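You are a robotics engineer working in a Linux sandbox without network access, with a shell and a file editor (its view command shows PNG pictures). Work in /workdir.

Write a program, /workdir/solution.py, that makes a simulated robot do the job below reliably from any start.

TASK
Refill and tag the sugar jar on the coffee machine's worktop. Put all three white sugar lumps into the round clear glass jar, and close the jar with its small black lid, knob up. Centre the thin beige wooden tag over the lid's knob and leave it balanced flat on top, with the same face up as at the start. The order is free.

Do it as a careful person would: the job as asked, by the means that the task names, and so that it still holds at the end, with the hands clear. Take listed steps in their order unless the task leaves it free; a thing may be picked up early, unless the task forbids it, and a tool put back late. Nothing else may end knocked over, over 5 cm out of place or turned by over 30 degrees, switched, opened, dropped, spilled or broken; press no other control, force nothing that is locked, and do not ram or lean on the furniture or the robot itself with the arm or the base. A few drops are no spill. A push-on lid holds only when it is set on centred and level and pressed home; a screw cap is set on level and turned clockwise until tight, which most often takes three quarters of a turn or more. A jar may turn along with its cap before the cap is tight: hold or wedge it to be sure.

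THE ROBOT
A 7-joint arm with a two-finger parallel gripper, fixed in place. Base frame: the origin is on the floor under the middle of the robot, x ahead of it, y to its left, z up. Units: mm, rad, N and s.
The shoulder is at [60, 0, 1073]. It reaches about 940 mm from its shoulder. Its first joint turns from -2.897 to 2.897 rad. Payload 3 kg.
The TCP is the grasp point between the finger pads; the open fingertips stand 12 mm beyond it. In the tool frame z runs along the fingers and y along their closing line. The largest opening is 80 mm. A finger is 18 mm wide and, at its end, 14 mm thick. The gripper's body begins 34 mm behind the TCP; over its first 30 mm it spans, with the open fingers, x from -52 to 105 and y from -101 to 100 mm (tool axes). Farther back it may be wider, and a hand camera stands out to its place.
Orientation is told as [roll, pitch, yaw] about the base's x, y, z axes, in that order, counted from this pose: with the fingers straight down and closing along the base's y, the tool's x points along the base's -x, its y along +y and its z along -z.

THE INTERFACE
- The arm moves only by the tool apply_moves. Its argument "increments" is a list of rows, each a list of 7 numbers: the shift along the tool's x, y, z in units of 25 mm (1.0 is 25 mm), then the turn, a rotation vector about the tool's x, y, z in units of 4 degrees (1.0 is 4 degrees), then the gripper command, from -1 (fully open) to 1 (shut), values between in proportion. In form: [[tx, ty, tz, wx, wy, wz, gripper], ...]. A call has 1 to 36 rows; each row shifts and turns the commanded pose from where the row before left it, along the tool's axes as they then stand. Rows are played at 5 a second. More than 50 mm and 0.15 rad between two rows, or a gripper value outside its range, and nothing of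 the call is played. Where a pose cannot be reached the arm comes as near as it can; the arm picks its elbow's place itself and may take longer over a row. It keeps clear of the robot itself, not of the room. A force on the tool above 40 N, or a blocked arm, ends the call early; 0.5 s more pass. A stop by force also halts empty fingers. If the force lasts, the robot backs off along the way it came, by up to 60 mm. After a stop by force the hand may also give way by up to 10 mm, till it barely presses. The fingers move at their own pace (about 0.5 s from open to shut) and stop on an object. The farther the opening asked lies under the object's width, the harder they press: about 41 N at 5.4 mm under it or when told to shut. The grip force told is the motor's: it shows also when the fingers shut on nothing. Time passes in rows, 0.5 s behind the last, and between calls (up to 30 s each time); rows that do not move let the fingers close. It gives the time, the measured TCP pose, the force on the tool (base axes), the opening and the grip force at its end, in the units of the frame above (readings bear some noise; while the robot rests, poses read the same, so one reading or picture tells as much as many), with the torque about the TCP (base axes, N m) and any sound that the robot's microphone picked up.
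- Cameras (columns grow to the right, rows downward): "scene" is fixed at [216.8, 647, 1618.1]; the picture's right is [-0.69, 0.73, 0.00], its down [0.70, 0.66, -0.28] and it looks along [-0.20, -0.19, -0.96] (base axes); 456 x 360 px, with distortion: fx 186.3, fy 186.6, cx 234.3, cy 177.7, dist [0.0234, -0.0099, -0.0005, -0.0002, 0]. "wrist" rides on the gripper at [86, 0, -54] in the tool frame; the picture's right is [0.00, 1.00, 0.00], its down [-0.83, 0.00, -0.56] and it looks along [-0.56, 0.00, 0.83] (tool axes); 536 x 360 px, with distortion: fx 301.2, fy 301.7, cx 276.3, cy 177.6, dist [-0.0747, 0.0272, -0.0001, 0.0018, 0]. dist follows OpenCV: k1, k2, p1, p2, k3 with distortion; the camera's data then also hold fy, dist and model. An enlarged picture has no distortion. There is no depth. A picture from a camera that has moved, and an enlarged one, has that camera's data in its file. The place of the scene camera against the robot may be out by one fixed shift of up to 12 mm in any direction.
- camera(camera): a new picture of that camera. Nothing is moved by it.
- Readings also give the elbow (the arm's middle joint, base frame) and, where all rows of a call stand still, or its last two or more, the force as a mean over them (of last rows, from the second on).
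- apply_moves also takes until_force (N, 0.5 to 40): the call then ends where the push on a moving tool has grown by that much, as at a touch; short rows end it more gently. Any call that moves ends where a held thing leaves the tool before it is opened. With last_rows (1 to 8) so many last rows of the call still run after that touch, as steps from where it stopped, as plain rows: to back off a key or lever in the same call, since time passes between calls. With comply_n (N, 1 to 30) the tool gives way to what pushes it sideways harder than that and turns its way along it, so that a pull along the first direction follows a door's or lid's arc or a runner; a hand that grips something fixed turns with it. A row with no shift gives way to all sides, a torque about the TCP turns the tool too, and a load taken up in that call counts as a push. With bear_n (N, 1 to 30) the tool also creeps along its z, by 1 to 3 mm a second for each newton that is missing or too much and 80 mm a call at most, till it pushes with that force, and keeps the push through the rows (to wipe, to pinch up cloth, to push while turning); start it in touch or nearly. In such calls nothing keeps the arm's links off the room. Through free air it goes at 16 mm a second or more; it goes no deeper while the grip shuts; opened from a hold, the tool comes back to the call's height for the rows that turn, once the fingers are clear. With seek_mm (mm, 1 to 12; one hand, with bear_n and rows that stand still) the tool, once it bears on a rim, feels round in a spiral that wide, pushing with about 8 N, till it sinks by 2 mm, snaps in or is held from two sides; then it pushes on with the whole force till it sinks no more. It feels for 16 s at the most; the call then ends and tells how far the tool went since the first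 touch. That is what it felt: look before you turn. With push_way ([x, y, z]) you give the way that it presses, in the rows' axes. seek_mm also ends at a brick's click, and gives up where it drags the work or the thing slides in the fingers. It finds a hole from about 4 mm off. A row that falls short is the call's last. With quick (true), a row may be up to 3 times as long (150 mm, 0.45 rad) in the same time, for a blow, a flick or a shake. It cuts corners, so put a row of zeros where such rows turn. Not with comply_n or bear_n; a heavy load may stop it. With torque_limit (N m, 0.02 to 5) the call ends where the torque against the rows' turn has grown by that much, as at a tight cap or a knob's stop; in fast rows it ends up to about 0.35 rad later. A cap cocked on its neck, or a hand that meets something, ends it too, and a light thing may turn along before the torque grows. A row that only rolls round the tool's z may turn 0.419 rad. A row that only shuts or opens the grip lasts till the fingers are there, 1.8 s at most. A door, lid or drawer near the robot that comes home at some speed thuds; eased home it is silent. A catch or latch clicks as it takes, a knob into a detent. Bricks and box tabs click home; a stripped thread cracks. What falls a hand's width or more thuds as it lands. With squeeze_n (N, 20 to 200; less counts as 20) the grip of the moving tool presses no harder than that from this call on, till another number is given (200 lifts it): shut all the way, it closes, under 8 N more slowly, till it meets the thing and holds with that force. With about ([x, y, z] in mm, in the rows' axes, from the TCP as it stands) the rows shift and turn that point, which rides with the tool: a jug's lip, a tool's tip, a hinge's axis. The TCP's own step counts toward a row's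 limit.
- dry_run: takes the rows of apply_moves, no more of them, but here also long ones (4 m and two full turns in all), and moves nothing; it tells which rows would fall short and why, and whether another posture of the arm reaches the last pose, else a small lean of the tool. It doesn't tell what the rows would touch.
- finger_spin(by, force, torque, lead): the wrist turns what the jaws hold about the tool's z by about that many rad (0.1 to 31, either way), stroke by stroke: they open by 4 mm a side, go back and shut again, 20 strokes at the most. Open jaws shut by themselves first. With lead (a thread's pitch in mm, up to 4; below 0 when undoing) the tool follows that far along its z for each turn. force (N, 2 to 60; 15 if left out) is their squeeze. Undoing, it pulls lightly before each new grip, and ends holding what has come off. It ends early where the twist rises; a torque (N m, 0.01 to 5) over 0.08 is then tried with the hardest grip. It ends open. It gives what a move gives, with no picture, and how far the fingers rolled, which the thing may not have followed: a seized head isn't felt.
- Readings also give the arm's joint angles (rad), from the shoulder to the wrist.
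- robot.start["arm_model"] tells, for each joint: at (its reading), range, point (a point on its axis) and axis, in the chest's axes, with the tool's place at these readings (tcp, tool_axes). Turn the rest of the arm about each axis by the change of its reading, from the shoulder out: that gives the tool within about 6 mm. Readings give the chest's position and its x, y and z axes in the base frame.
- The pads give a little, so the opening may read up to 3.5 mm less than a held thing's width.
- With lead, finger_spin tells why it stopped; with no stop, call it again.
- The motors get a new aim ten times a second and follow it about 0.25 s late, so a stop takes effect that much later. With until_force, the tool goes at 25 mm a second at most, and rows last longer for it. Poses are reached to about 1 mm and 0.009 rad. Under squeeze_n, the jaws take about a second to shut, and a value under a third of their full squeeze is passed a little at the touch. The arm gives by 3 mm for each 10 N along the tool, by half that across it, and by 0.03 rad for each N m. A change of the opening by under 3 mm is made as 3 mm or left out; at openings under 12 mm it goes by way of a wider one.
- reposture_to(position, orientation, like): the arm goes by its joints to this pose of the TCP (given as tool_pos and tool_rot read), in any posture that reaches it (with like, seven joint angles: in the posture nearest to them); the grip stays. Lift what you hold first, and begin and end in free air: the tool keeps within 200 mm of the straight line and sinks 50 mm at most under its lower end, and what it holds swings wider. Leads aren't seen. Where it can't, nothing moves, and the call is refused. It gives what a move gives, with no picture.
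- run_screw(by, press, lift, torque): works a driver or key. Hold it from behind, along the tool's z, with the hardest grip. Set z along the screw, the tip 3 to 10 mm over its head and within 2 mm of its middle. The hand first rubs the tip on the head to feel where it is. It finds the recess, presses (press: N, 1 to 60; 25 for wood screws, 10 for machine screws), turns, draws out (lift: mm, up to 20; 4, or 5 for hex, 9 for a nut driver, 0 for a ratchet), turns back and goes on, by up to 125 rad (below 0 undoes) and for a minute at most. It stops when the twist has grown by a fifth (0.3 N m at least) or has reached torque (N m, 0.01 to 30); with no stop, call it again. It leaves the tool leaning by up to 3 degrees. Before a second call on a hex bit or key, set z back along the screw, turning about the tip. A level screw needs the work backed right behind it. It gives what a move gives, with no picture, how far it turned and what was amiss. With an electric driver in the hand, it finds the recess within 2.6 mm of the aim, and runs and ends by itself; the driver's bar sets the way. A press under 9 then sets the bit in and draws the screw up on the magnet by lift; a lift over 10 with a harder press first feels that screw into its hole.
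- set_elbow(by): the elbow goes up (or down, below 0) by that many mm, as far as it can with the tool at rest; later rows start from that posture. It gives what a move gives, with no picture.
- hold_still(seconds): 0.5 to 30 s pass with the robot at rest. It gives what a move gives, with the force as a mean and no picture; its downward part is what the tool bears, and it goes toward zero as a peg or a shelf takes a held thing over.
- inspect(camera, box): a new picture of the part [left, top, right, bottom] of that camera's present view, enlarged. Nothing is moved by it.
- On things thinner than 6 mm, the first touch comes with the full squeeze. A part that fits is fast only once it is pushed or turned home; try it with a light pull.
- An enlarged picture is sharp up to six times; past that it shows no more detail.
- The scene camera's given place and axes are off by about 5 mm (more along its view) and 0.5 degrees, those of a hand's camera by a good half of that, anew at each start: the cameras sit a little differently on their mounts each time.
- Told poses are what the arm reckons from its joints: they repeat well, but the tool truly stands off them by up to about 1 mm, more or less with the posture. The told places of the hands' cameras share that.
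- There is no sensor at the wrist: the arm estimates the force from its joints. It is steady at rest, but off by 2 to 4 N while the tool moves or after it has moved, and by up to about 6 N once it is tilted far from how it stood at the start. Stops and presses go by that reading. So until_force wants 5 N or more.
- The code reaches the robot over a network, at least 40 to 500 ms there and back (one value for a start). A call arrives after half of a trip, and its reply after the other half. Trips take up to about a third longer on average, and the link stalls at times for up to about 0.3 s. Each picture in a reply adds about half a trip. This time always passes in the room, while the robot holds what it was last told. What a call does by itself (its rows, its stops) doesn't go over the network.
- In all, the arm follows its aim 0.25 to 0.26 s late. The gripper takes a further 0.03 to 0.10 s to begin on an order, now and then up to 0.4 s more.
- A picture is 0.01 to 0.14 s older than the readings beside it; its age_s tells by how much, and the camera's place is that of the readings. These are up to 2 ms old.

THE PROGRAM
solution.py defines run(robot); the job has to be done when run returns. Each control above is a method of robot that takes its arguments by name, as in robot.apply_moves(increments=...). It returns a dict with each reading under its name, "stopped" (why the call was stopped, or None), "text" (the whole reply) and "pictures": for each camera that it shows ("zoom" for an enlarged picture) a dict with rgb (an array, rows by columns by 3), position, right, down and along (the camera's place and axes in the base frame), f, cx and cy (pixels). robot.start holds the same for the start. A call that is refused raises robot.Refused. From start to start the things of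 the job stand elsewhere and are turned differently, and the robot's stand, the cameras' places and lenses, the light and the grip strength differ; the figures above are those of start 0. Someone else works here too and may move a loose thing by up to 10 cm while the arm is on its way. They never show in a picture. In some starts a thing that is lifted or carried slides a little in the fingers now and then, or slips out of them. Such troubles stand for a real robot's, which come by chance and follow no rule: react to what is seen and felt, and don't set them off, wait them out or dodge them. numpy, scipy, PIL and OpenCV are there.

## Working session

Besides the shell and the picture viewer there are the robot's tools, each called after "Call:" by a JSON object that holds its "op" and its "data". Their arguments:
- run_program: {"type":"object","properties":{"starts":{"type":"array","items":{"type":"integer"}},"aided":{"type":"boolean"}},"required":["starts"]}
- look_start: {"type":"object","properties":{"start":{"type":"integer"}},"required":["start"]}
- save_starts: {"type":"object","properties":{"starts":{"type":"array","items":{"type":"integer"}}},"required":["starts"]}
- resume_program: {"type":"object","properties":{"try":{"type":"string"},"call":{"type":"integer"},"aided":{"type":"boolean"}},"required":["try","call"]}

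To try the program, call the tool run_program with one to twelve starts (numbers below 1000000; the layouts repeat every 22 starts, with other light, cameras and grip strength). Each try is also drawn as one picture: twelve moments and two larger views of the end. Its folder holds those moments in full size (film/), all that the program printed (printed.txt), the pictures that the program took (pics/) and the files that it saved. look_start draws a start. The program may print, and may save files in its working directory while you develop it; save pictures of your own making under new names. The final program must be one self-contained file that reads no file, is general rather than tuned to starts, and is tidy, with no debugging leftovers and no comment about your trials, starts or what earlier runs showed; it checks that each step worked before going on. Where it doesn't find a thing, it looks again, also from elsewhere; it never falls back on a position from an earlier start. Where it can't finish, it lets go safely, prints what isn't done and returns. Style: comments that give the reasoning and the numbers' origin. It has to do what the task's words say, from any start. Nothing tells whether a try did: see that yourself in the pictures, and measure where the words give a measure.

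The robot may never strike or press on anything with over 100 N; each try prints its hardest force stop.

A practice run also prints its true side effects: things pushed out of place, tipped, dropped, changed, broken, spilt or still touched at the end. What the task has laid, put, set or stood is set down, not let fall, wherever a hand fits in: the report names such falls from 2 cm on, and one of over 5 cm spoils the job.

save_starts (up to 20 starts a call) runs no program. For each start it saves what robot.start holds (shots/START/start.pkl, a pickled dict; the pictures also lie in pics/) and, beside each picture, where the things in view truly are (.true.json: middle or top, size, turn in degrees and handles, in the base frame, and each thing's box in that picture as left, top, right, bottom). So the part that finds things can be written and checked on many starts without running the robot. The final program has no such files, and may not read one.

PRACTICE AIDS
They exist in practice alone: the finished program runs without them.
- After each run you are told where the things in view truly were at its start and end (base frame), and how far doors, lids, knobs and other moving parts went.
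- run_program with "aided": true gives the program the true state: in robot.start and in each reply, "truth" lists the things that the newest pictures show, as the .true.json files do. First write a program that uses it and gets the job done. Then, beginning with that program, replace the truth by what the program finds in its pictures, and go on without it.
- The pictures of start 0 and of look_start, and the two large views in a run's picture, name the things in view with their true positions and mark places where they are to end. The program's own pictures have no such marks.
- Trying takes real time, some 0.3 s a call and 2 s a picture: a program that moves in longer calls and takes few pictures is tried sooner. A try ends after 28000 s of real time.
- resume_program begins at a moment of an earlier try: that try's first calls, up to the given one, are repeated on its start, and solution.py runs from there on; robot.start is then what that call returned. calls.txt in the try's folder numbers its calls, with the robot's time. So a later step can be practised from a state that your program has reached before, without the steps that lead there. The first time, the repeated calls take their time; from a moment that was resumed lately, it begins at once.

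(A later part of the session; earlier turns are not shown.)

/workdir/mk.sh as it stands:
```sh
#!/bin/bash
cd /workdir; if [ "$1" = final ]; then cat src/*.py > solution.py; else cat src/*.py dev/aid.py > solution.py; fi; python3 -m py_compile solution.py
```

```bash
cd /workdir && sed -n 420,900p src/f_job.py
```

```text
        self.held, self.things = held, self.others(thing)
        entry = [*map(arm.near, entry), arm.pose + halt]
        if not self.on_jar(thing):
            self.source = Way(0, arm.opening + 10, [*entry, arm.pose])
        arm.sweep(entry[::-1], 15)
        self.check_hold()

    def fetch(self, kind):
        """Takes the thing of this kind that is nearest to the jar; or, if the hand finds no room
        there, the next one. If it finds room at none, the jar has to give way."""
        self.raise_elbow()
        while True:
            self.the(kind)
            things = sorted(self.all(kind), key=self.the("jar").apart)
            for thing in things:
                plan = self.plan_grasp(thing, self.things)
                if plan:
                    return self.take(thing, plan)
            if self.pushes > 1 or len(self.jar_things()) > 1:
                raise Trouble(f"the hand finds no room at the {kind}")
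            self.make_room(things[0])

    def holding(self):
        return self.held is not None and self.arm.opening > 3

    def check_hold(self):
        if not self.holding():
            raise Trouble(f"the {self.held.kind} has slipped out of the fingers")

    def bring(self):
        """Carries the load to its hover over the jar, wherever that is now.
        Returns the view from there."""
        self.the("jar")
        for _ in range(4):
            self.approach(self.plan_seat(self.held, self.things))
            view = self.look()
            self.check_hold()
            if self.measure_jar(view):
                return view
            self.seek_jar()
        raise Trouble("the jar doesn't stay in its place")

    def set_on_jar(self, force):
        """Centres the load over the jar and lowers it until it bears.
        Returns by how much it then stands too high."""
        arm, height = self.arm, SEATS[self.held.kind][0]
        self.measure_held(self.bring())
        for _ in range(3):
            seat = pose_over(self.the("jar").foot + UP * height, arm.pose[3], self.held)
            self.check_way([shifted(seat, UP * 15), seat], self.jar_things())
            arm.go(shifted(seat, UP * 15))
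            view = self.look()
            self.check_hold()
            self.measure_held(view)
            load = self.held.carried(ZERO, arm.pose)
            if load.apart(self.the("jar")) < 1.2 and load.tilt < 0.04:
                break
        else:
            raise Trouble(f"the {load.kind} doesn't keep still in the fingers")
        seat = pose_over(self.the("jar").foot + UP * height, arm.pose[3], self.held)
        if not arm.feel(shifted(seat, -UP * 8), force, 2):
            raise Trouble(f"the {load.kind} met nothing to stand on")
        return arm.pose[2] - seat[2]

    def let_go(self, by, rise):
        self.arm.grip(self.arm.opening + by)
        self.held = None
        self.arm.sweep([shifted(self.arm.pose, UP * 10)], 4)
        self.arm.sweep([shifted(self.arm.pose, UP * (rise - 10))], 15)

    # ---- the three steps

    def add_lump(self):
        arm = self.arm
        self.fetch("lump")
        self.bring()
        inside = np.r_[self.the("jar").foot + UP * SEATS["lump"][0], arm.pose[3:]]
        arm.go(shifted(inside, UP * 35))
        self.look()
        if arm.feel(inside) and arm.pose[2] > inside[2] + 6:
            raise Trouble("the fingers met the jar's rim")
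        self.look()
        self.check_hold()
        self.let_go(5, 60)
        self.filled += 1

    def fill_jar(self):
        while self.all("lump"):
            self.add_lump()
            if not self.all("lump"):
                self.survey()   # none may be left on the worktop

    def close_jar(self):
        self.fetch("lid")
        # On the rim instead of in the mouth, the plug would stand 6 mm high.
        if self.set_on_jar(10) > 3.5:
            raise Trouble("the lid doesn't sink into the jar")
        self.look()
        rim = self.the("jar")
        self.things.append(Thing("lid", rim.foot + UP * SEAT_H))
        self.let_go(14, 40)
        # The plug has 3.5 mm of play in the mouth.
        if not self.measure_jar(self.look()) or self.the("lid").apart(rim) > 4:
            raise Trouble("the lid doesn't sit in the jar's mouth")
        self.closed = True

    def place_tag(self):
        if not self.closed:
            self.close_jar()
        self.fetch("tag")
        if self.set_on_jar(6) > 4:
            raise Trouble("the tag doesn't lie on the knob")
        self.look()
        tag = Thing("tag", self.the("jar").foot + UP * KNOB_H,
                    turn(UP * self.held.carried(ZERO, self.arm.pose).yaw))
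        self.things.append(tag)
        self.let_go(14, 27)
        tag = self.confirm(tag, self.look())
        if tag.score < SURE["tag"] or tag.apart(self.the("lid")) > 3:
            raise Trouble("the tag doesn't lie flat and centred")
        for view in self.look_round(LOOKOUTS[:1]):
            self.confirm(tag, view)
        self.tagged = True

    # ---- setbacks

    def withdraw(self):
        """Back along the fingers, the way the hand came, till the fingertips are above the jar."""
        arm = self.arm
        rise = self.room.top + HOVER + 15 - arm.pose[2]
        if rise > 0:
            arm.feel(backed(arm.pose, rise / -axes_of(arm.pose)[2, 2]), 20, 5)

    def put_back(self):
        """Sets the load down where it was taken; there it comes to lie flat again."""
        arm = self.arm
        *entry, grasp = self.approach(self.plan([self.source], self.things, self.all("coaster"))).poses
        for pose in entry[1:]:
            arm.go(pose)
        arm.feel(backed(grasp, -5))
        if arm.pose[2] > grasp[2] + 15:
            raise Trouble(f"the {self.held.kind}'s place is no longer free")
        arm.grip(self.source.opening)
        self.held = None
        arm.sweep([arm.near(pose) for pose in entry[::-1]], 10)

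    def clear_hand(self):
        self.arm.rest()
        if not self.holding():
            self.held = None
        self.withdraw()
        if self.held:
            self.put_back()

    def persist(self, step):
        """Does the step. After a setback, it begins anew with an empty hand and a new look."""
        for attempt in range(self.TRIES):
            try:
                if attempt:
                    self.clear_hand()
                    self.survey()
                return step()
            except Trouble as trouble:
                print(f"Setback: {trouble}.")
        self.clear_hand()
        self.survey()

    def work(self):
        self.find_room()
        self.persist(self.fill_jar)
        self.persist(self.close_jar)
        if self.closed:
            self.persist(self.place_tag)

    def undone(self):
        return [words for words, done in (
            (f"only {self.filled} of the lumps are known to be in the jar", self.filled >= 3),
            ("the jar isn't closed", self.closed),
            ("the tag isn't on the knob", self.tagged)) if not done]


def run(robot):
    job = Job(robot)
    try:
        job.work()
    except Trouble as trouble:
        print(f"Stopped: {trouble}.")
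    for words in job.undone():
        print(f"Not done: {words}.")
```

```bash
cd /workdir && cat dev/aid.py dev/lib.py dev/sim.py dev/sheet.py dev/t20.py; ./mk.sh; ls runs
```

```text
# ======================= development logging (not part of the final program)
import pickle, time, traceback
np.set_printoptions(precision=1, suppress=True, linewidth=200)
LOG = []
KIND = {'sugar lump': 'lump', 'sugar lump jar': 'jar', 'wooden jar tag': 'tag', 'sugar jar lid': 'lid'}
STATE = {}
DBG = open('dbg.txt', 'w')
_print = print
def print(*a, **k):
    _print(*a, file=DBG, flush=True)
    if str(a[0]).startswith(('Setback', 'Stopped', 'Not done')): _print(str(a[0])[:90])


class Spy:
    def __init__(s, r): s.r = r; s.start = r.start; s.Refused = r.Refused; s.truth = None; s.n = 0
    def __getattr__(s, name):
        def call(**kw):
            out = getattr(s.r, name)(**kw); s.n += 1
            if name in ('camera', 'inspect'): s.truth = out.get('truth'); s.pic = list(out['pictures'].values())[0]
            elif out.get('stopped') or 'heard' in out['text']:
                print(f'  [{s.n}] stop:', str(out.get('stopped'))[:70], out['tool_pos'], 'w', out['gripper_width'], [l for l in out['text'].split('\n') if 'heard' in l])
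            return out
        return call


def show(t, room): return f"{t.kind}{room.local(t.foot)} y{np.degrees(wrap(t.yaw - room.yaw)):.0f} t{np.degrees(t.tilt):.1f} s{t.score:.2f}"
def true_things(T):
    T = T['things'] if isinstance(T, dict) else T
    return [(KIND[t['name']], np.array([*t['centre'][:2], t['foot_top_z'][0]]), t['yaw'], t['tilt']) for t in T or [] if t['name'] in KIND]
def err(job, t):
    c = [x for x in true_things(job.robot.truth) if x[0] == t.kind]
    if not c: return ''
    x = min(c, key=lambda x: np.linalg.norm(x[1] - t.foot))
    return f" err{t.foot - x[1]} truetilt {x[3]}"


_look = Job.look
def look(self, box=None):
    v = _look(self, box)
    import inspect as I
    who = '/'.join(f.function for f in I.stack()[1:6] if f.function not in ('wrapped', 'work', 'run', '_run'))
    LOG.append(dict(tag=who, pic=v.picture, rd={k: x for k, x in self.arm.reading.items() if k != 'pictures'}, truth=self.robot.truth, mount=self.mount,
                    room=self.room and (self.room.origin.copy(), self.room.yaw), call=self.robot.n, closed=self.closed,
                    things=[(t.kind, t.foot, t.axes, t.size) for t in self.things], held=self.held and (self.held.kind, self.held.foot, self.held.axes, self.held.size)))
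    for k, p, yaw, tilt in true_things(self.robot.truth):
        old = STATE.setdefault(k, [])
        if not any(np.linalg.norm(p - o) < 2.5 for o in old):
            if old and not (self.held and self.held.kind == k and np.linalg.norm(p - v.pose[:3]) < 60) and (k != 'lump' or len(old) >= 3):
                print(f'  TRUTH new place: {k} {self.room.local(p)} tilt {tilt} (look {len(LOG) - 1})')
            old.append(p)
        if self.held and self.held.kind == k and np.linalg.norm(p - v.pose[:3]) < 60:
            print(f'  TRUTH in hand: {k} {(p - v.pose[:3]) @ axes_of(v.pose)} tilt {tilt} w {self.arm.opening} (look {len(LOG) - 1})')
    return v
Job.look = look


def spy(name, after):
    f = getattr(Job, name)
    def wrapped(self, *a, **k):
        out = f(self, *a, **k)
        print(f'[{self.robot.n}|{len(LOG) - 1}|{self.arm.reading["time_s"]:.0f}s] {name}:', after(self, out, *a))
        return out
    setattr(Job, name, wrapped)


def posetxt(j, p): return None if p is None else f"{j.room.local(p[:3])} {np.degrees([wrap(p[3] - j.room.facing), p[4], p[5]])}"
spy('take_stock', lambda j, o, *a: '; '.join(show(t, j.room) for t in j.things))
spy('find_room', lambda j, o: f"{j.room.origin} {np.degrees(j.room.yaw):.2f} mount {j.mount[:3]} {np.degrees(j.mount[3:]).round(2).tolist()}")
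spy('confirm', lambda j, o, *a: show(o, j.room) + err(j, o))
spy('approach', lambda j, o, *a: posetxt(j, o.poses[-1]) + f' open {o.opening} q3 {j.arm.joints[2]:.2f}')
spy('take', lambda j, o, t, p: f"{t.kind} w {j.arm.opening}")
spy('measure_jar', lambda j, o, *a: f"{o} " + show(j.jar_things()[-1], j.room) + err(j, j.jar_things()[-1]))
spy('seek_jar', lambda j, o, *a: show(j.jar_things()[-1], j.room) + err(j, j.jar_things()[-1]))
spy('measure_held', lambda j, o, v: f"{j.held.foot @ FINGERS_DOWN} tilt {np.degrees(j.held.tilt):.1f} s{j.held.score:.2f}" + err(j, j.held.carried(ZERO, v.pose)))
spy('make_room', lambda j, o, *a: '')
_rep = Arm.reposture
def reposture(self, like):
    p = self.pose; _rep(self, like); print('reposture', np.round(like, 2).tolist(), self.joints.tolist(), self.pose - p, self.reading.get('stopped'))
Arm.reposture = reposture
spy('put_back', lambda j, o, *a: '')
_match = match_held_lid
def match_held_lid(lid, view):
    f = _match(lid, view); print('   match', (f.foot - lid.foot) @ axes_of(view.pose), f'{np.degrees(turn_vector(f.axes @ lid.axes.T) @ axes_of(view.pose))} {f.score:.2f}'); return f
spy('set_on_jar', lambda j, o, *a: f"{o:.1f}")
def show_truth(robot): return ''
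_run = run
def run(robot):
    try: _run(Spy(robot))
    except Exception: print(traceback.format_exc()); _print('EXCEPTION')
    finally: pickle.dump(LOG, open('log.pkl', 'wb')); print('cpu', time.process_time()); print('END', show_truth(robot))
import sys,time,pickle,glob; sys.path.insert(0,'dev'); sys.path.insert(0,'.')
from truth import *
exec(''.join(open(f).read() for f in sorted(glob.glob('src/*.py'))))
np.set_printoptions(precision=2,suppress=True,linewidth=200)
KIND={'sugar lump':'lump','sugar lump jar':'jar','wooden jar tag':'tag','sugar jar lid':'lid'}
def tthings(T):
    T=T['things'] if isinstance(T,dict) else T
    return [Thing(KIND[t['name']],[*t['centre'][:2],t['foot_top_z'][0]],turn(UP*np.radians(t['yaw']))) for t in T if t['name'] in KIND]
def world(s):
    T=[]
    for k in (s%22,s%22+22):
        try:
            for n in tthings(truth(k)):
                if not any(o.kind==n.kind and o.apart(n)<4 for o in T): T.append(n)
        except FileNotFoundError: pass
    lid=[t for t in T if t.kind=='lid'][0]
    room=Room(np.r_[lid.foot[:2],915]+lid.axes@[-260,0,0],lid.yaw)
    return room,T+[Thing('coaster',[*lid.foot[:2],915])]
def load(run):
    L=pickle.load(open(f'runs/{run}/log.pkl','rb')); return L
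def mkview(l,mount=None): return View(l['pic'],pose_of(l['rd']),l['rd']['gripper_width'],l['mount'] if mount is None else mount)
def lroom(l): return Room(*l['room'])
def mkview(l,mount=None): return View(l['pic'],pose_of(l['rd']),l['rd']['gripper_width'],mount)
def recal(L):
    S=[l for l in L if 'find_room' in l['tag'] and 'look_round' in l['tag']]
    V=[mkview(l) for l in S]; room=lroom(L[-1]); room.origin[2]=915
    m,room.origin[2]=calibrate(V,room); room,_=find_grille(V,room,90,np.arange(-.03,.03,.003),.5); return m,room,V
def nearest(l,t):
    c=[x for x in tthings(l['truth']) if x.kind==t.kind]; return min(c,key=lambda x:x.apart(t)) if c else None
# kinematic dry run of the whole job with true places instead of pictures
exec(open('dev/lib.py').read())
class R: pass
def dry(s,move=None,verbose=False):
    room,T=world(s); r=R(); r.start=start(s); j=Job(r); j.room=room; arm=j.arm; log=[]
    if move: move(room,T)
    W=list(T); j.things=list(T)
    def jump(corners):
        tr=j.chain.follow(arm.joints,path([arm.pose,*corners],20,.15))
        if tr is None: raise Trouble('SIM joints')
        p=corners[-1]
        arm.reading=dict(arm.reading,**{'joint angles':tr[-1],'tool_pos':p[:3],'tool_rot':[-p[5],p[4],wrap(p[3])]})
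    arm.sweep=lambda c,mm=0: jump(c); arm.rest=lambda: None; j.look=lambda: None
    def feel(p,force=7,mm=3):
        if force in (10,6): p=shifted(p,UP*8)
        if force==15:
            log.append(f'PUSH {room.local(j.the("jar").foot)[:2].round()}')
        jump([arm.near(p)]); return force in (10,6)
    arm.feel=feel
    def grip(o,**k):
        arm.asked=o; arm.reading=dict(arm.reading,gripper_width=o if o else {30:15,80:15,36:17,62:47}[round(arm.opening)])
    arm.grip=grip
    j.take_stock=lambda v: None; j.confirm=lambda t,v: (setattr(t,'score',1),t)[1]; j.mind_jar=lambda v: None; j.measure_jar=lambda v: True; j.measure_held=lambda v: None
    ap=j.approach
    def approach(pl):
        w=ap(pl); p=w.poses[-1]; sl=len(w.poses)>3 and w.opening!=60
        log.append(f"{'>' if j.held else {30:'L',80:'RAKE',36:'lid',62:'tag',60:'push'}[w.opening]}{'/'*int(sl)}{np.degrees([wrap(p[3]-room.facing),p[4],p[5]]).round().astype(int).tolist()}".replace(' ','').replace(',0]',']')); return w
    def reposture(like):
        q=j.chain.follow(np.array(like),[arm.pose]); log.append('RE' if q else 'REFAIL')
        if q: arm.reading=dict(arm.reading,**{'joint angles':q[0]})
    arm.reposture=reposture
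    j.approach=approach
    t0=time.time(); n=len(j.look_round(LOOKOUTS)); ok=True
    try: j.fill_jar(); j.close_jar(); j.place_tag(); log.append('end h %.0f'%room.local(arm.pose[:3])[2])
    except Trouble as e: log.append('FAIL '+str(e)); ok=False
    if verbose or not ok: print(s,n,' '.join(log),f'{time.time()-t0:.0f}s',flush=True)
    return ok,j
if __name__=='__main__':
    for s in [int(x) for x in sys.argv[1:]] or range(22): dry(s,verbose=True)
import pickle,sys,cv2,numpy as np
def sheet(ims,out,cols=3,W=600,H=400,labels=None):
    o=[]
    for i,im in enumerate(ims):
        s=min(W/im.shape[1],H/im.shape[0]); r=cv2.resize(im,None,fx=s,fy=s,interpolation=cv2.INTER_AREA if s<1 else cv2.INTER_CUBIC)
        c=np.zeros((H,W,3),np.uint8); c[:r.shape[0],:r.shape[1]]=r[:H,:W]
        if labels: cv2.putText(c,str(labels[i]),(4,16),0,.55,(0,255,0),1)
        o.append(c)
    while len(o)%cols:o.append(np.zeros((H,W,3),np.uint8))
    cv2.imwrite(out,np.vstack([np.hstack(o[i:i+cols]) for i in range(0,len(o),cols)]))
if __name__=='__main__':
    L=pickle.load(open(sys.argv[1],'rb')); idx=[int(x) for x in sys.argv[3:]] or range(len(L))
    sheet([L[i]['pic']['rgb'][...,::-1] for i in idx],sys.argv[2],labels=[f"{i} {L[i]['tag']}" for i in idx])
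exec(open('dev/t18.py').read().split("if sys.argv[1]")[0])
def explain(j,thing,n=12):
    room=j.room; arm=j.arm; k=0
    print('at',room.local(arm.pose[:3]),arm.joints)
    for w in sorted(grasps(thing,room),key=lambda w:w.cost):
        P=j.planner(j.others(thing),w.opening); last=w.poses[-1]; g=P.hand_gap(last)
        if g<6: continue
        A=[round(P.arm_gap(q,last)) for e,q in P.arrivals(arm.joints,arm.pose,last)]
        if thing.kind=='lump' and (not A or max(A)<3): continue
        s=f'{w.opening} {np.degrees([wrap(last[3]-room.facing),*last[4:]]).round()} hand {g:.0f} arm {A}'
        for poses in entries(w.poses,room):
            line=np.vstack([poses[0],path(poses,15,1)]); gl=min(P.hand_gap(p) for p in line); s+=f' | {gl:.0f}'
            if gl>=6:
                r=j.planner(j.things,w.opening).route(arm.joints,arm.pose,poses[0])
                if not r: s+=' noroute'; continue
                t=j.chain.follow(r[1],line); s+=' noik' if t is None else f' a{min(P.arm_gap(q,p) for q,p in zip(t,line)):.0f}'
        print(s); k+=1
        if k>n: break
if __name__=='x' and len(sys.argv)>1:
  for s in sys.argv[1:]:
    ok,j=dry(int(s)); t=(j.all('lump') or j.all('tag'))[0]; explain(j,t)
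    if t.kind=='tag': print([(l,j.plan_seat(t.carried(grasps(t,j.room,[l])[0].poses[-1],ZERO)) is not None) for l in LEANS])
002_start1
004_start0
005_start8
006_start10
007_start10
008_start0
008_start10
008_start12
008_start3
009_start1
009_start10
009_start3
```

Call:
{"op": "run_program", "data": {"starts": [1,10,8,9], "aided": true}}

```text
start 1: the program ran to its end; ended at 631 s after 284 calls; force stops 0; side effects: none; picture: runs/010_start1/film.png
truly, at the start (base frame, mm): sugar lump middle [173.0, 700.0, 921.0], turned -77.0 degrees; sugar lump jar middle [204.0, 599.0, 962.0], turned -176.0 degrees; sugar lump middle [298.0, 659.0, 921.0], turned 64.0 degrees; sugar lump middle [321.0, 451.0, 921.0], turned -120.0 degrees; sugar jar lid middle [573.0, 346.0, 941.0], turned -45.0 degrees; wooden jar tag middle [408.0, 405.0, 917.0], turned 86.0 degrees; brew button middle [383.0, 552.0, 1114.0], slid to -0.0 (shut 0.0, open 3.0); brewer pod lid middle [440.0, 581.0, 1190.0], turned to -0.0 degrees (shut 0.0, open 85.0); brewer cup size dial middle [515.0, 546.0, 1119.0], turned to 0.0 degrees (shut 0.0, open 90.0); pod coffee brewer middle [502.0, 643.0, 1043.0], turned -45.0 degrees
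truly, at the end (base frame, mm): sugar lump middle [182.0, 585.0, 929.0], turned 30.0 degrees; sugar lump jar middle [204.0, 599.0, 962.0], turned -177.0 degrees; sugar lump middle [187.0, 608.0, 929.0], turned -75.0 degrees; sugar lump middle [217.0, 585.0, 929.0], turned 30.0 degrees; sugar jar lid middle [204.0, 599.0, 1022.0], turned -47.0 degrees; wooden jar tag middle [204.0, 598.0, 1042.0], turned 45.0 degrees; brew button middle [383.0, 552.0, 1114.0], slid to -0.0 (shut 0.0, open 3.0); brewer pod lid middle [440.0, 581.0, 1190.0], turned to -0.0 degrees (shut 0.0, open 85.0); brewer cup size dial middle [515.0, 546.0, 1119.0], turned to 0.0 degrees (shut 0.0, open 90.0); pod coffee brewer middle [502.0, 643.0, 1043.0], turned -45.0 degrees
truly, parts that move: brew button slides from 0 (shut) to 3 (open) mm: -0 at the start, -0 to -0 on the way, -0 at the end; brewer pod lid turns from 0 (shut) to 85 (open) degrees: -0 at the start, -0 to -0 on the way, -0 at the end; brewer cup size dial turns from 0 (shut) to 90 (open) degrees: 0 at the start, 0 to 0 on the way, 0 at the end
Setback: the jar is no longer where it was.
Setback: the jar is no longer where it was.
Setback: the jar is no longer where it was.
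Setback: the jar is no longer where it was.

start 10: the program ran to its end; ended at 627 s after 321 calls; force stops 0; side effects: none; picture: runs/010_start10/film.png
truly, at the start (base frame, mm): sugar lump middle [373.0, 758.0, 921.0], turned 82.0 degrees; sugar lump jar middle [303.0, 622.0, 962.0], turned 174.0 degrees; sugar lump middle [405.0, 552.0, 921.0], turned -29.0 degrees; sugar lump middle [437.0, 450.0, 921.0], turned 68.0 degrees; sugar jar lid middle [679.0, 382.0, 941.0], turned -45.0 degrees; wooden jar tag middle [540.0, 316.0, 917.0], turned 125.0 degrees
truly, at the end (base frame, mm): sugar lump middle [281.0, 626.0, 929.0], turned 45.0 degrees; sugar lump jar middle [303.0, 622.0, 962.0], turned 176.0 degrees; sugar lump middle [311.0, 624.0, 927.0], turned 143.0 degrees; sugar lump middle [296.0, 611.0, 927.0], turned -20.0 degrees; sugar jar lid middle [303.0, 622.0, 1022.0], turned -53.0 degrees; wooden jar tag middle [302.0, 622.0, 1042.0], turned 45.0 degrees; brew button middle [489.0, 588.0, 1114.0], slid to -0.0 (shut 0.0, open 3.0); brewer pod lid middle [546.0, 616.0, 1190.0], turned to -0.0 degrees (shut 0.0, open 85.0); brewer cup size dial middle [621.0, 581.0, 1119.0], turned to 0.0 degrees (shut 0.0, open 90.0); pod coffee brewer middle [608.0, 679.0, 1043.0], turned -45.0 degrees
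truly, parts that move: brew button slides from 0 (shut) to 3 (open) mm: -0 at the start, -0 to -0 on the way, -0 at the end; brewer pod lid turns from 0 (shut) to 85 (open) degrees: -0 at the start, -0 to -0 on the way, -0 at the end; brewer cup size dial turns from 0 (shut) to 90 (open) degrees: 0 at the start, 0 to 0 on the way, 0 at the end; coffee corner cupboard left door turns from 0 (shut) to 100 (open) degrees: 0 at the start, 0 to 0 on the way, 0 at the end; range back left knob turns from 0 (shut) to 270 (open) degrees: 0 at the start, 0 to 0 on the way, 0 at the end; coffee corner cupboard right door turns from 0 (shut) to 100 (open) degrees: 0 at the start, 0 to 0 on the way, 0 at the end
Setback: the hand finds no room at the lump.
Setback: the arm stopped in row 10: the held thing left the tool; the commanded pose is no
Setback: the arm stopped in row 7: the held thing left the tool; the commanded pose is now
Setback: the arm stopped in row 12: the held thing left the tool; the commanded pose is no

start 8: the program ran to its end; ended at 804 s after 353 calls; force stops 0; side effects: none; picture: runs/010_start8/film.png
truly, at the start (base frame, mm): sugar lump middle [148.0, 519.0, 921.0], turned 179.0 degrees; sugar lump jar middle [231.0, 663.0, 962.0], turned 30.0 degrees; sugar lump middle [113.0, 501.0, 921.0], turned 37.0 degrees; sugar lump middle [524.0, 471.0, 921.0], turned 112.0 degrees; sugar jar lid middle [502.0, 347.0, 941.0], turned -45.0 degrees; wooden jar tag middle [351.0, 381.0, 917.0], turned -150.0 degrees
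truly, at the end (base frame, mm): sugar lump middle [252.0, 655.0, 927.0], turned 129.0 degrees; sugar lump jar middle [231.0, 663.0, 962.0], turned 30.0 degrees; sugar lump middle [217.0, 683.0, 927.0], turned 58.0 degrees; sugar lump middle [220.0, 640.0, 927.0], turned -33.0 degrees; sugar jar lid middle [502.0, 346.0, 941.0], turned -46.0 degrees; wooden jar tag middle [351.0, 381.0, 917.0], turned -150.0 degrees; brew button middle [312.0, 553.0, 1114.0], slid to -0.0 (shut 0.0, open 3.0); brewer pod lid middle [369.0, 581.0, 1190.0], turned to -0.0 degrees (shut 0.0, open 85.0); brewer cup size dial middle [444.0, 546.0, 1119.0], turned to 0.0 degrees (shut 0.0, open 90.0); pod coffee brewer middle [431.0, 644.0, 1043.0], turned -45.0 degrees
truly, parts that move: brewer pod lid turns from 0 (shut) to 85 (open) degrees: -0 at the start, -0 to -0 on the way, -0 at the end; brewer cup size dial turns from 0 (shut) to 90 (open) degrees: 0 at the start, 0 to 0 on the way, 0 at the end; brew button slides from 0 (shut) to 3 (open) mm: -0 at the start, -0 to -0 on the way, -0 at the end; coffee corner cupboard left door turns from 0 (shut) to 100 (open) degrees: 0 at the start, 0 to 0 on the way, 0 at the end; range front left knob turns from 0 (shut) to 270 (open) degrees: 0 at the start, 0 to 0 on the way, 0 at the end; range back left knob turns from 0 (shut) to 270 (open) degrees: 0 at the start, 0 to 0 on the way, 0 at the end
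Setback: the lid isn't to be seen in the fingers.
Setback: the lid isn't to be seen in the fingers.
Setback: the lid isn't to be seen in the fingers.
Setback: the lid isn't to be seen in the fingers.
Setback: the lid isn't to be seen in the fingers.
Setback: the lid isn't to be seen in the fingers.
Not done: the jar isn't closed.
Not done: the tag isn't on the knob.

start 9: the program ran to its end; ended at 376 s after 194 calls; force stops 0; side effects: none; picture: runs/010_start9/film.png
truly, at the start (base frame, mm): sugar lump middle [418.0, 407.0, 921.0], turned -74.0 degrees; sugar lump jar middle [332.0, 750.0, 962.0], turned -150.0 degrees; sugar lump middle [388.0, 446.0, 921.0], turned -21.0 degrees; sugar lump middle [610.0, 477.0, 921.0], turned -177.0 degrees; sugar jar lid middle [679.0, 382.0, 941.0], turned -45.0 degrees; wooden jar tag middle [565.0, 337.0, 917.0], turned 103.0 degrees; brewer pod lid middle [546.0, 616.0, 1190.0], turned to -0.0 degrees (shut 0.0, open 85.0)
truly, at the end (base frame, mm): sugar lump middle [323.0, 725.0, 927.0], turned -105.0 degrees; sugar lump jar middle [332.0, 749.0, 962.0], turned -151.0 degrees; sugar lump middle [348.0, 764.0, 927.0], turned -45.0 degrees; sugar lump middle [342.0, 743.0, 929.0], turned -18.0 degrees; sugar jar lid middle [333.0, 750.0, 1022.0], turned -48.0 degrees; wooden jar tag middle [333.0, 749.0, 1042.0], turned 45.0 degrees; brew button middle [489.0, 588.0, 1114.0], slid to -0.0 (shut 0.0, open 3.0); brewer pod lid middle [546.0, 616.0, 1190.0], turned to -0.0 degrees (shut 0.0, open 85.0); brewer cup size dial middle [621.0, 581.0, 1119.0], turned to 0.0 degrees (shut 0.0, open 90.0); pod coffee brewer middle [608.0, 679.0, 1043.0], turned -45.0 degrees
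truly, parts that move: brewer pod lid turns from 0 (shut) to 85 (open) degrees: -0 at the start, -0 to -0 on the way, -0 at the end; brewer cup size dial turns from 0 (shut) to 90 (open) degrees: 0 at the start, 0 to 0 on the way, 0 at the end; brew button slides from 0 (shut) to 3 (open) mm: -0 at the start, -0 to -0 on the way, -0 at the end; coffee corner cupboard right door turns from 0 (shut) to 100 (open) degrees: 0 at the start, 0 to 0 on the way, 0 at the end
```

```bash
cd /workdir; cat runs/010_start1/dbg.txt | cut -c1-260
```

```text
[9|2|16s] take_stock: jar[-180.7  -82.8   -0. ] y1 t0.0 s1.00; coaster[259.7  -0.3   0. ] y12 t0.0 s0.83; lid[259.3  -1.6   8. ] y-1 t0.0 s1.00; tag[101.3 -75.7   0. ] y131 t0.0 s1.00; lump[   7.1 -104.8    0. ] y13 t0.0 s1.00; lump[-155.8   26.8    0. ] y15 t
[18|5|38s] take_stock: jar[-178.8  -82.     0. ] y0 t0.0 s1.00; coaster[260.4   0.6   0. ] y15 t0.0 s0.91; lid[259.7  -0.2   8. ] y1 t0.0 s1.00; tag[102.4 -74.7   0. ] y131 t0.0 s1.00; lump[   8.2 -103.7   -0. ] y15 t0.0 s1.00; lump[-154.8   27.3    0. ] y17 t
[18|5|38s] find_room: [388.1 530.9 916. ] -44.95 mount [ 0.1 40.3 93.3] [0.07, 0.23, 0.03]
[21|5|72s] approach: [-275.   -31.6   17.1] [-121.2  -17.2    0. ] open 30 q3 -0.13
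[23|6|74s] confirm: lump[-272.8  -33.1   -0. ] y-31 t0.0 s1.00 err[-1.4  0.2  1. ] truetilt 0
[33|7|94s] confirm: lump[-271.9  -33.4   -0. ] y-31 t0.0 s0.64 err[-1.  -0.7  1. ] truetilt 0
[40|7|111s] take: lump w 15.1
[42|7|122s] approach: [-178.8  -82.    83. ] [0. 0. 0.] open 30 q3 -0.75
  TRUTH in hand: lump [ 2.  -0.6 19.7] tilt 17 w 15.1 (look 8)
[44|8|123s] measure_jar: True jar[-179.   -82.1    0. ] y-0 t0.0 s1.00 err[-0.6  0.2  1. ] truetilt 0
  TRUTH in hand: lump [ 1.8 -1.  20.2] tilt 17 w 15.1 (look 9)
  TRUTH in hand: lump [ 1.6 -0.8 20. ] tilt 17 w 15.1 (look 10)
  TRUTH new place: lump [-184.8 -108.     5. ] tilt 90 (look 11)
reposture [1.17, -0.72, 0.0, 2.24, 0.0, 1.54, 0.74] [1.354, -0.581, -0.134, 2.257, -0.075, 1.461, 0.456] [-0.1  0.1  0.   0.   0.  -0. ] None
[61|11|163s] approach: [-154.8   27.3   15. ] [-162.8    0.     0. ] open 30 q3 -0.27
[63|12|165s] confirm: lump[-154.5   26.8   -0. ] y21 t0.0 s0.81 err[-0.4 -0.   1. ] truetilt 0
[73|13|185s] confirm: lump[-154.8   26.9   -0. ] y19 t0.0 s1.00 err[-0.5  0.2  1. ] truetilt 0
[78|13|199s] take: lump w 15.5
[79|13|207s] approach: [-179.   -82.1   83. ] [0. 0. 0.] open 30 q3 -0.85
  TRUTH in hand: lump [ 0.7 -0.9 15.5] tilt 0 w 15.5 (look 14)
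[81|14|209s] measure_jar: True jar[-179.3  -82.1    0. ] y-1 t0.0 s1.00 err[-0.8  0.4  1. ] truetilt 0
  TRUTH in hand: lump [-0.2 -0.7 15. ] tilt 0 w 15.5 (look 15)
  TRUTH in hand: lump [ 0.4 -1.5 15.1] tilt 0 w 15.5 (look 16)
  TRUTH new place: lump [-196.1  -86.8    5. ] tilt 90 (look 17)
reposture [1.18, -0.74, 0.0, 2.23, 0.0, 1.56, 0.79] [1.354, -0.578, -0.136, 2.25, -0.07, 1.468, 0.459] [ 0.5  0.3 -0.4  0.   0.  -0. ] None
[99|17|244s] approach: [   8.2 -103.7   15. ] [15.  0.  0.] open 30 q3 -0.27
[101|18|245s] confirm: lump[   8.  -103.4   -0. ] y16 t0.0 s1.00 err[-0.4  1.   1. ] truetilt 0
[107|19|257s] confirm: lump[   7.9 -103.6   -0. ] y16 t0.0 s1.00 err[-0.5  0.9  1. ] truetilt 0
[114|19|273s] take: lump w 15.5
[115|19|276s] approach: [-179.3  -82.1   83. ] [0. 0. 0.] open 30 q3 -0.17
  TRUTH in hand: lump [ 0.  -1.2 15.6] tilt 0 w 15.5 (look 20)
[117|20|277s] measure_jar: True jar[-178.9  -81.9    0. ] y1 t0.0 s1.00 err[-0.4  0.3  1. ] truetilt 0
  TRUTH in hand: lump [-0.3 -0.7 16.2] tilt 0 w 15.5 (look 21)
  TRUTH in hand: lump [-0.4 -0.9 16.1] tilt 0 w 15.5 (look 22)
  TRUTH new place: lump [-160.   -83.3    5. ] tilt 90 (look 23)
[138|25|316s] take_stock: jar[-178.9  -81.9    0. ] y-1 t0.0 s1.00; coaster[260.2   0.5   0. ] y1 t0.0 s0.87; lid[259.5  -0.4   8. ] y-45 t0.0 s1.00; tag[102.2 -74.6   0. ] y131 t0.0 s1.00
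[140|25|329s] approach: [259.5  -0.4  40. ] [0. 0. 0.] open 36 q3 -0.65
[142|26|330s] confirm: lid[260.    0.2   8. ] y-45 t0.0 s1.00 err[-0.8  1.3  1. ] truetilt 0
Setback: the jar is no longer where it was.
[159|30|365s] take_stock: jar[-178.8  -81.8    0. ] y-1 t0.0 s1.00; coaster[260.5   0.5   0. ] y2 t0.0 s0.86; lid[259.8  -0.4   8. ] y-1 t0.0 s1.00; tag[102.5 -74.6   0. ] y131 t0.0 s1.00
[161|30|378s] approach: [259.8  -0.4  40. ] [0. 0. 0.] open 36 q3 -0.65
[163|31|380s] confirm: lid[259.9   0.2   8. ] y-4 t0.0 s1.00 err[-0.8  1.3  1. ] truetilt 0
Setback: the jar is no longer where it was.
[180|35|414s] take_stock: jar[-178.8  -81.9    0. ] y-1 t0.0 s1.00; coaster[260.3   0.6   0. ] y16 t0.0 s0.85; lid[259.8  -0.4   8. ] y-45 t0.0 s1.00; tag[102.5 -74.7   0. ] y131 t0.0 s1.00; lump[-233.7   15.3   -0. ] y57 t0.0 s0.83
[182|35|428s] approach: [259.8  -0.4  40. ] [0. 0. 0.] open 36 q3 -0.67
[184|36|429s] confirm: lid[259.9  -0.    8. ] y-44 t0.0 s1.00 err[-1.   1.2  1. ] truetilt 0
[190|37|440s] confirm: lid[260.    0.1   8. ] y-43 t0.0 s0.93 err[-0.8  1.3  1. ] truetilt 0
[197|37|456s] take: lid w 17.3
[198|37|463s] approach: [-178.8  -81.8  119.6] [ 0.  0. -0.] open 36 q3 -0.29
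  TRUTH in hand: lid [-0.4 -1.  32.4] tilt 0 w 17.3 (look 38)
[200|38|464s] measure_jar: True jar[-178.9  -82.6    0. ] y-2 t0.0 s0.91 err[-0.8 -0.2  1. ] truetilt 0
   match [0.5 0.  0.2] [ 0.  1. -0.] 0.52
[200|38|464s] measure_held: [ 0.2  0.  30.6] tilt 0.0 s0.00 err[-1.1  0.3  1.8] truetilt 0
  TRUTH in hand: lid [ 0.2 -0.9 31.7] tilt 0 w 17.3 (look 39)
   match [0.5 0.  0.2] [0.  1.4 0. ] 0.52
[206|39|474s] measure_held: [ 0.2  0.  30.6] tilt 0.0 s0.00 err[-0.6  0.7  1.1] truetilt 0
  [207] stop: stopped in row 12: the force on the tool changed by as much as was ask [202.9, 599.3, 1035.9] w 17.3 []
[207|39|479s] set_on_jar: 0.3
  TRUTH in hand: lid [-0.6 -1.1 31.9] tilt 0 w 17.3 (look 40)
[214|41|489s] measure_jar: True lid[-179.4  -83.    89. ] y50 t0.0 s0.66 err[-1.5 -0.1  1. ] truetilt 0
[216|41|497s] approach: [102.5 -74.7  15. ] [41.3  0.   0. ] open 62 q3 -0.52
Setback: the jar is no longer where it was.
[229|45|518s] take_stock: jar[-179.   -82.6   -0. ] y45 t0.0 s0.00; lid[-179.   -82.6   89. ] y-55 t0.0 s0.83; coaster[260.5   0.7   0. ] y3 t0.0 s0.85; tag[102.5 -74.4   0. ] y131 t0.0 s1.00
[231|45|529s] approach: [102.5 -74.4  15. ] [41.1  0.   0. ] open 62 q3 -0.39
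Setback: the jar is no longer where it was.
[244|49|552s] take_stock: jar[-179.1  -82.6   -0. ] y45 t0.0 s0.00; lid[-179.1  -82.6   89. ] y-59 t0.0 s0.80; coaster[260.4   0.8   0. ] y3 t0.0 s0.83; tag[102.5 -74.3   0. ] y131 t0.0 s1.00
[246|49|562s] approach: [102.5 -74.3  15. ] [41.  0.  0.] open 62 q3 -0.25
[248|50|564s] confirm: tag[101.8 -74.5   0. ] y131 t0.0 s1.00 err[-0.5  1.2  1. ] truetilt 0
[254|51|576s] confirm: tag[101.9 -74.4  -0. ] y131 t0.0 s1.00 err[-0.4  1.2  1. ] truetilt 0
  [263] stop: stopped in row 5: the force on the tool changed by as much as was aske [407.9, 405.9, 928.0] w 62.3 []
[266|51|599s] take: tag w 47.2
[267|51|604s] approach: [-179.1  -82.7  137.9] [ 0.  -0.1  0.1] open 62 q3 -0.09
  TRUTH in hand: tag [-0.4 -0.7 14. ] tilt 0 w 47.2 (look 52)
[269|52|605s] measure_jar: True lid[-179.2  -82.8   89. ] y-59 t0.0 s0.98 err[-1.3 -0.1  1. ] truetilt 0
[269|52|605s] measure_held: [-0.5  0.  13.5] tilt 0.1 s0.00 err[-0.4  0.6  0.4] truetilt 0
  TRUTH in hand: tag [-0.5 -1.3 13.7] tilt 0 w 47.2 (look 53)
[273|53|611s] measure_held: [-0.5  0.  13.5] tilt 0.1 s0.00 err[-1.   0.9  0.2] truetilt 0
  [274] stop: stopped in row 11: the force on the tool changed by as much as was ask [203.0, 598.7, 1054.1] w 47.2 []
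[274|53|615s] set_on_jar: -0.4
  TRUTH in hand: tag [-0.2 -1.2 14.1] tilt 0 w 47.2 (look 54)
[281|55|624s] confirm: tag[-178.7  -82.4  125. ] y90 t0.0 s0.99 err[-0.7  0.8  1. ] truetilt 0
[284|56|630s] confirm: tag[-178.7  -83.   125. ] y90 t0.0 s1.00 err[-1.   0.4  1. ] truetilt 0
cpu 55.718088465
END 
```

```bash
cd /workdir && cat runs/010_start10/dbg.txt | cut -c1-260
```

```text
[12|3|20s] take_stock: jar[-173.3  -97.2    0. ] y-0 t0.0 s0.98; coaster[258.    0.6   0. ] y1 t0.0 s0.86; lid[257.8  -0.4   8. ] y-45 t0.0 s1.00; tag[ 206.8 -143.7   -0. ] y170 t0.0 s1.00; lump[-53.6 -72.9   0. ] y15 t0.0 s1.00; lump[  41.  -122.1    0. ] y20
[18|5|34s] take_stock: jar[-174.3  -96.1    0. ] y-1 t0.0 s0.99; coaster[260.5   1.6   0. ] y18 t0.0 s0.94; lid[259.9   0.7   8. ] y-45 t0.0 s1.00; tag[ 209.1 -143.8   -0. ] y170 t0.0 s0.98; lump[-53.3 -72.8   0. ] y16 t0.0 s1.00; lump[  41.9 -122.5    0. ] y2
[18|5|34s] find_room: [494.  566.2 915.4] -45.18 mount [-0.1 41.3 96.4] [0.11, 0.08, -0.26]
[20|5|56s] approach: [-54.8 -73.3  16.5] [105.7  11.5   0. ] open 30 q3 0.41
[22|6|57s] confirm: lump[-53.  -73.1   0. ] y16 t0.0 s1.00 err[-0.3  0.3  0.4] truetilt 0
[28|7|67s] confirm: lump[-53.2 -73.   -0. ] y16 t0.0 s1.00 err[-0.3  0.5  0.4] truetilt 0
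[35|7|81s] take: lump w 15.3
[36|7|88s] approach: [-174.3  -96.1   83. ] [0. 0. 0.] open 30 q3 0.32
  TRUTH in hand: lump [-0.4 -0.1 17.9] tilt 11 w 15.3 (look 8)
[38|8|89s] measure_jar: True jar[-173.8  -96.5    0. ] y-1 t0.0 s1.00 err[-0.  -0.5  0.4] truetilt 0
  TRUTH in hand: lump [-0.1 -0.2 18.4] tilt 11 w 15.3 (look 9)
  TRUTH in hand: lump [-0.4  0.1 18.6] tilt 11 w 15.3 (look 10)
[53|10|118s] approach: [-221.3   48.3   16.5] [-151.7   11.5    0. ] open 30 q3 0.79
  TRUTH new place: lump [-167.8  -89.8    5.6] tilt 0 (look 11)
[55|11|120s] confirm: lump[-221.4   49.2    0. ] y37 t0.0 s1.00 err[-0.2 -0.   0.4] truetilt 0
[61|12|130s] confirm: lump[-221.4   49.3   -0. ] y37 t0.0 s1.00 err[-0.2 -0.   0.4] truetilt 0
[68|12|144s] take: lump w 15.3
[70|12|153s] approach: [-173.8  -96.5   83. ] [0. 0. 0.] open 30 q3 0.29
  TRUTH in hand: lump [-0.3  0.  18.9] tilt 11 w 15.3 (look 13)
[72|13|154s] measure_jar: True jar[-174.2  -95.9    0. ] y-1 t0.0 s1.00 err[0.1 0.2 0.4] truetilt 0
  TRUTH in hand: lump [-0.9 -0.1 19.6] tilt 11 w 15.3 (look 14)
  TRUTH in hand: lump [-0.9 -0.2 21. ] tilt 12 w 15.2 (look 15)
[84|15|175s] approach: [  41.9 -122.5   15. ] [23.3  0.   0. ] open 30 q3 0.24
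  TRUTH new place: lump [-189.  -109.6    5.6] tilt 90 (look 16)
[86|16|176s] confirm: lump[  42.1 -122.6    0. ] y23 t0.0 s1.00 err[-0.3  0.   0.4] truetilt 0
[92|17|186s] confirm: lump[  42.3 -122.4   -0. ] y24 t0.0 s1.00 err[-0.1 -0.   0.4] truetilt 0
[99|17|201s] take: lump w 15.4
[100|17|204s] approach: [-174.2  -95.9   83. ] [0. 0. 0.] open 30 q3 0.34
  TRUTH in hand: lump [ 0.4 -0.6 15.6] tilt 1 w 15.4 (look 18)
[102|18|205s] measure_jar: True jar[-174.6  -96.1    0. ] y-1 t0.0 s1.00 err[-0.3  0.4  0.4] truetilt 0
  TRUTH in hand: lump [ 0.  -0.5 15.1] tilt 1 w 15.4 (look 19)
  TRUTH in hand: lump [-0.4 -0.7 15.6] tilt 1 w 15.4 (look 20)
  TRUTH new place: lump [-192.5 -108.9    5.6] tilt 90 (look 21)
  TRUTH new place: lump [-171.3 -108.9    5.6] tilt 180 (look 21)
[121|23|235s] take_stock: jar[-175.  -96.    0.] y0 t0.0 s0.99; coaster[260.2   1.6  -0. ] y18 t0.0 s0.92; lid[259.7   0.6   8. ] y-46 t0.0 s1.00; tag[ 209.  -143.7   -0. ] y170 t0.0 s1.00; lump[-287.   303.1    0. ] y95 t0.0 s0.75
Setback: the hand finds no room at the lump.
[131|26|281s] take_stock: jar[-175.1  -95.9    0. ] y-0 t0.0 s0.99; coaster[260.1   1.5  -0. ] y18 t0.0 s0.88; lid[259.6   0.5   8. ] y-47 t0.0 s1.00; tag[ 208.9 -143.8   -0. ] y170 t0.0 s1.00
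[133|26|294s] approach: [259.6   0.5  40. ] [0. 0. 0.] open 36 q3 -0.01
[135|27|295s] confirm: lid[260.6   0.7   8. ] y-47 t0.0 s1.00 err[-0.9 -0.1  0.4] truetilt 0
[141|28|304s] confirm: lid[260.8   0.7   8. ] y-44 t0.0 s0.94 err[-0.7 -0.2  0.4] truetilt 0
[146|28|316s] take: lid w 17.1
[147|28|322s] approach: [-175.2  -95.8  121. ] [0.  0.1 0.1] open 36 q3 0.21
  TRUTH in hand: lid [-0.9 -0.7 33.2] tilt 0 w 17.0 (look 29)
[149|29|324s] measure_jar: True jar[-174.5  -96.5    0. ] y-3 t0.0 s1.00 err[-0.5  0.   0.4] truetilt 0
   match [0.5 0.  0.5] [0.  1.7 0. ] 0.52
[149|29|324s] measure_held: [ 0.  0. 32.] tilt 0.2 s0.00 err[-1.1 -0.1  1.2] truetilt 0
  TRUTH in hand: lid [-1.4 -0.1 32.9] tilt 0 w 17.0 (look 30)
   match [0.  0.  0.6] [-0.  1.  0.] 0.55
[155|30|331s] measure_held: [ 0.  0. 32.] tilt 0.2 s0.00 err[-1.  -0.9  0.9] truetilt 0
  [156] stop: stopped in row 12: the force on the tool changed by as much as was ask [303.0, 622.3, 1036.9] w 17.0 []
[156|30|336s] set_on_jar: 0.5
  TRUTH in hand: lid [-1.  -0.1 32.9] tilt 0 w 17.0 (look 31)
[163|32|344s] measure_jar: True lid[-174.5  -95.6   89. ] y51 t0.0 s0.66 err[-0.9 -0.4  0.4] truetilt 0
[165|32|350s] approach: [ 208.9 -143.8   15. ] [80.3  0.   0. ] open 62 q3 0.09
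[167|33|351s] confirm: tag[ 208.9 -144.2   -0. ] y170 t0.0 s1.00 err[-1.1  0.5  0.4] truetilt 0
[173|34|361s] confirm: tag[ 209.2 -143.9   -0. ] y170 t0.0 s1.00 err[-0.7  0.4  0.4] truetilt 0
  [180] stop: stopped in row 5: the force on the tool changed by as much as was aske [539.8, 316.5, 927.5] w 62.0 []
  [183] stop: stopped in row 10: the held thing left the tool; the commanded pose is [539.1, 316.1, 1027.0] w 42.2 []
Setback: the arm stopped in row 10: the held thing left the tool; the commanded pose is now the measured one.
[186|34|383s] approach: [ 209.5 -143.6   13. ] [80.5  0.2 -0. ] open 57.0 q3 0.11
  [191] stop: stopped in row 12: the force on the tool changed by as much as was ask [540.4, 315.9, 931.3] w 0.0 []
[193|34|401s] put_back: 
  TRUTH new place: tag [ 210.7 -138.8   -0.4] tilt 0 (look 35)
[202|37|416s] take_stock: jar[-175.1  -95.7    0. ] y45 t0.0 s0.00; lid[-175.1  -95.7   89. ] y-40 t0.0 s0.84; coaster[260.1   1.7   0. ] y20 t0.0 s0.90; tag[ 209.7 -138.4   -0. ] y172 t0.0 s1.00
[204|37|427s] approach: [ 209.7 -138.4   15. ] [82.4  0.   0. ] open 62 q3 0.23
[206|38|428s] confirm: tag[ 209.2 -138.6   -0. ] y172 t0.0 s1.00 err[-0.9  1.1  0.4] truetilt 0
[212|39|438s] confirm: tag[ 209.9 -138.8   -0. ] y172 t0.0 s1.00 err[-0.6  0.5  0.4] truetilt 0
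  [219] stop: stopped in row 5: the force on the tool changed by as much as was aske [543.2, 319.9, 927.2] w 62.1 []
[222|39|456s] take: tag w 47.0
  [223] stop: stopped in row 7: the held thing left the tool; the commanded pose is  [425.9, 468.1, 1064.2] w 26.2 ['heard: thud']
Setback: the arm stopped in row 7: the held thing left the tool; the commanded pose is now the measured one.
  TRUTH new place: tag [  51.5 -123.    -0.4] tilt 0 (look 40)
[234|42|475s] take_stock: jar[-175.1  -95.5    0. ] y45 t0.0 s0.00; lid[-175.1  -95.5   89. ] y-86 t0.0 s0.80; coaster[260.1   1.4  -0. ] y19 t0.0 s0.89; tag[  50.3 -122.9    0. ] y139 t0.0 s1.00; lump[-286.7  303.     0. ] y96 t0.0 s0.75
[236|42|486s] approach: [  50.3 -122.9   15. ] [48.8  0.   0. ] open 62 q3 0.41
[238|43|487s] confirm: tag[  50.5 -122.9   -0. ] y139 t0.0 s1.00 err[-0.6  0.8  0.4] truetilt 0
[244|44|497s] confirm: tag[  50.5 -122.9   -0. ] y139 t0.0 s1.00 err[-0.6  0.8  0.4] truetilt 0
  [253] stop: stopped in row 5: the force on the tool changed by as much as was aske [442.3, 444.1, 927.4] w 61.8 []
  [256] stop: stopped in row 12: the held thing left the tool; the commanded pose is [441.9, 443.9, 1049.3] w 34.1 ['heard: thud']
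Setback: the arm stopped in row 12: the held thing left the tool; the commanded pose is now the measured one.
[259|44|521s] approach: [  50.4 -122.6   13. ] [48.7 -0.2 -0.1] open 57.0 q3 0.42
  [264] stop: stopped in row 12: the force on the tool changed by as much as was ask [442.8, 444.1, 931.2] w 0.0 []
[266|44|539s] put_back: 
  TRUTH new place: tag [  45.9 -124.4   -0.4] tilt 0 (look 45)
[275|47|553s] take_stock: jar[-175.1  -95.5    0. ] y45 t0.0 s0.00; lid[-175.1  -95.5   89. ] y-31 t0.0 s0.79; coaster[260.3   1.6  -0. ] y-1 t0.0 s0.97; tag[  45.3 -124.3    0. ] y138 t0.0 s1.00
reposture [0.99, -0.35, 0.0, 2.04, 0.0, 1.43, 0.1] [0.941, -0.323, 0.044, 2.044, 0.014, 1.426, 0.199] [ 0.   0.1  0.  -0.   0.   0. ] None
[281|48|568s] approach: [  45.3 -124.3   15. ] [47.5  0.   0. ] open 62 q3 -0.04
[283|49|569s] confirm: tag[  45.7 -124.5   -0. ] y137 t0.0 s1.00 err[-0.2  0.1  0.4] truetilt 0
[289|50|579s] confirm: tag[  45.9 -124.4   -0. ] y137 t0.0 s1.00 err[0.1 0.  0.4] truetilt 0
  [298] stop: stopped in row 5: the force on the tool changed by as much as was aske [437.7, 446.7, 927.4] w 62.2 []
[301|50|599s] take: tag w 47.0
[302|50|602s] approach: [-175.1  -94.6  137.9] [ 0.  -0.5  0. ] open 62 q3 0.09
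  TRUTH in hand: tag [ 1.2 -0.3 13.6] tilt 0 w 47.0 (look 51)
[304|51|604s] measure_jar: True lid[-174.7  -96.    89. ] y-29 t0.0 s1.00 err[-1.2 -0.5  0.4] truetilt 0
[304|51|604s] measure_held: [ 0.2 -0.  13.7] tilt 0.5 s0.00 err[ 0.5  0.9 -0.1] truetilt 0
  TRUTH in hand: tag [ 1.  -0.5 13.2] tilt 0 w 47.0 (look 52)
[310|52|610s] measure_held: [ 0.2 -0.  13.7] tilt 0.6 s0.00 err[ 0.3  0.9 -0.5] truetilt 0
  [311] stop: stopped in row 12: the force on the tool changed by as much as was ask [302.6, 622.2, 1053.3] w 47.0 []
[311|52|614s] set_on_jar: -0.8
  TRUTH in hand: tag [ 0.8  0.2 13.3] tilt 0 w 47.0 (look 53)
[318|54|622s] confirm: tag[-174.6  -96.8  125. ] y90 t0.0 s0.99 err[ 0.2 -0.1  0.4] truetilt 0
[321|55|627s] confirm: tag[-175.2  -96.8  125. ] y90 t0.0 s0.98 err[-0.2  0.2  0.4] truetilt 0
cpu 104.915399155
END 
```

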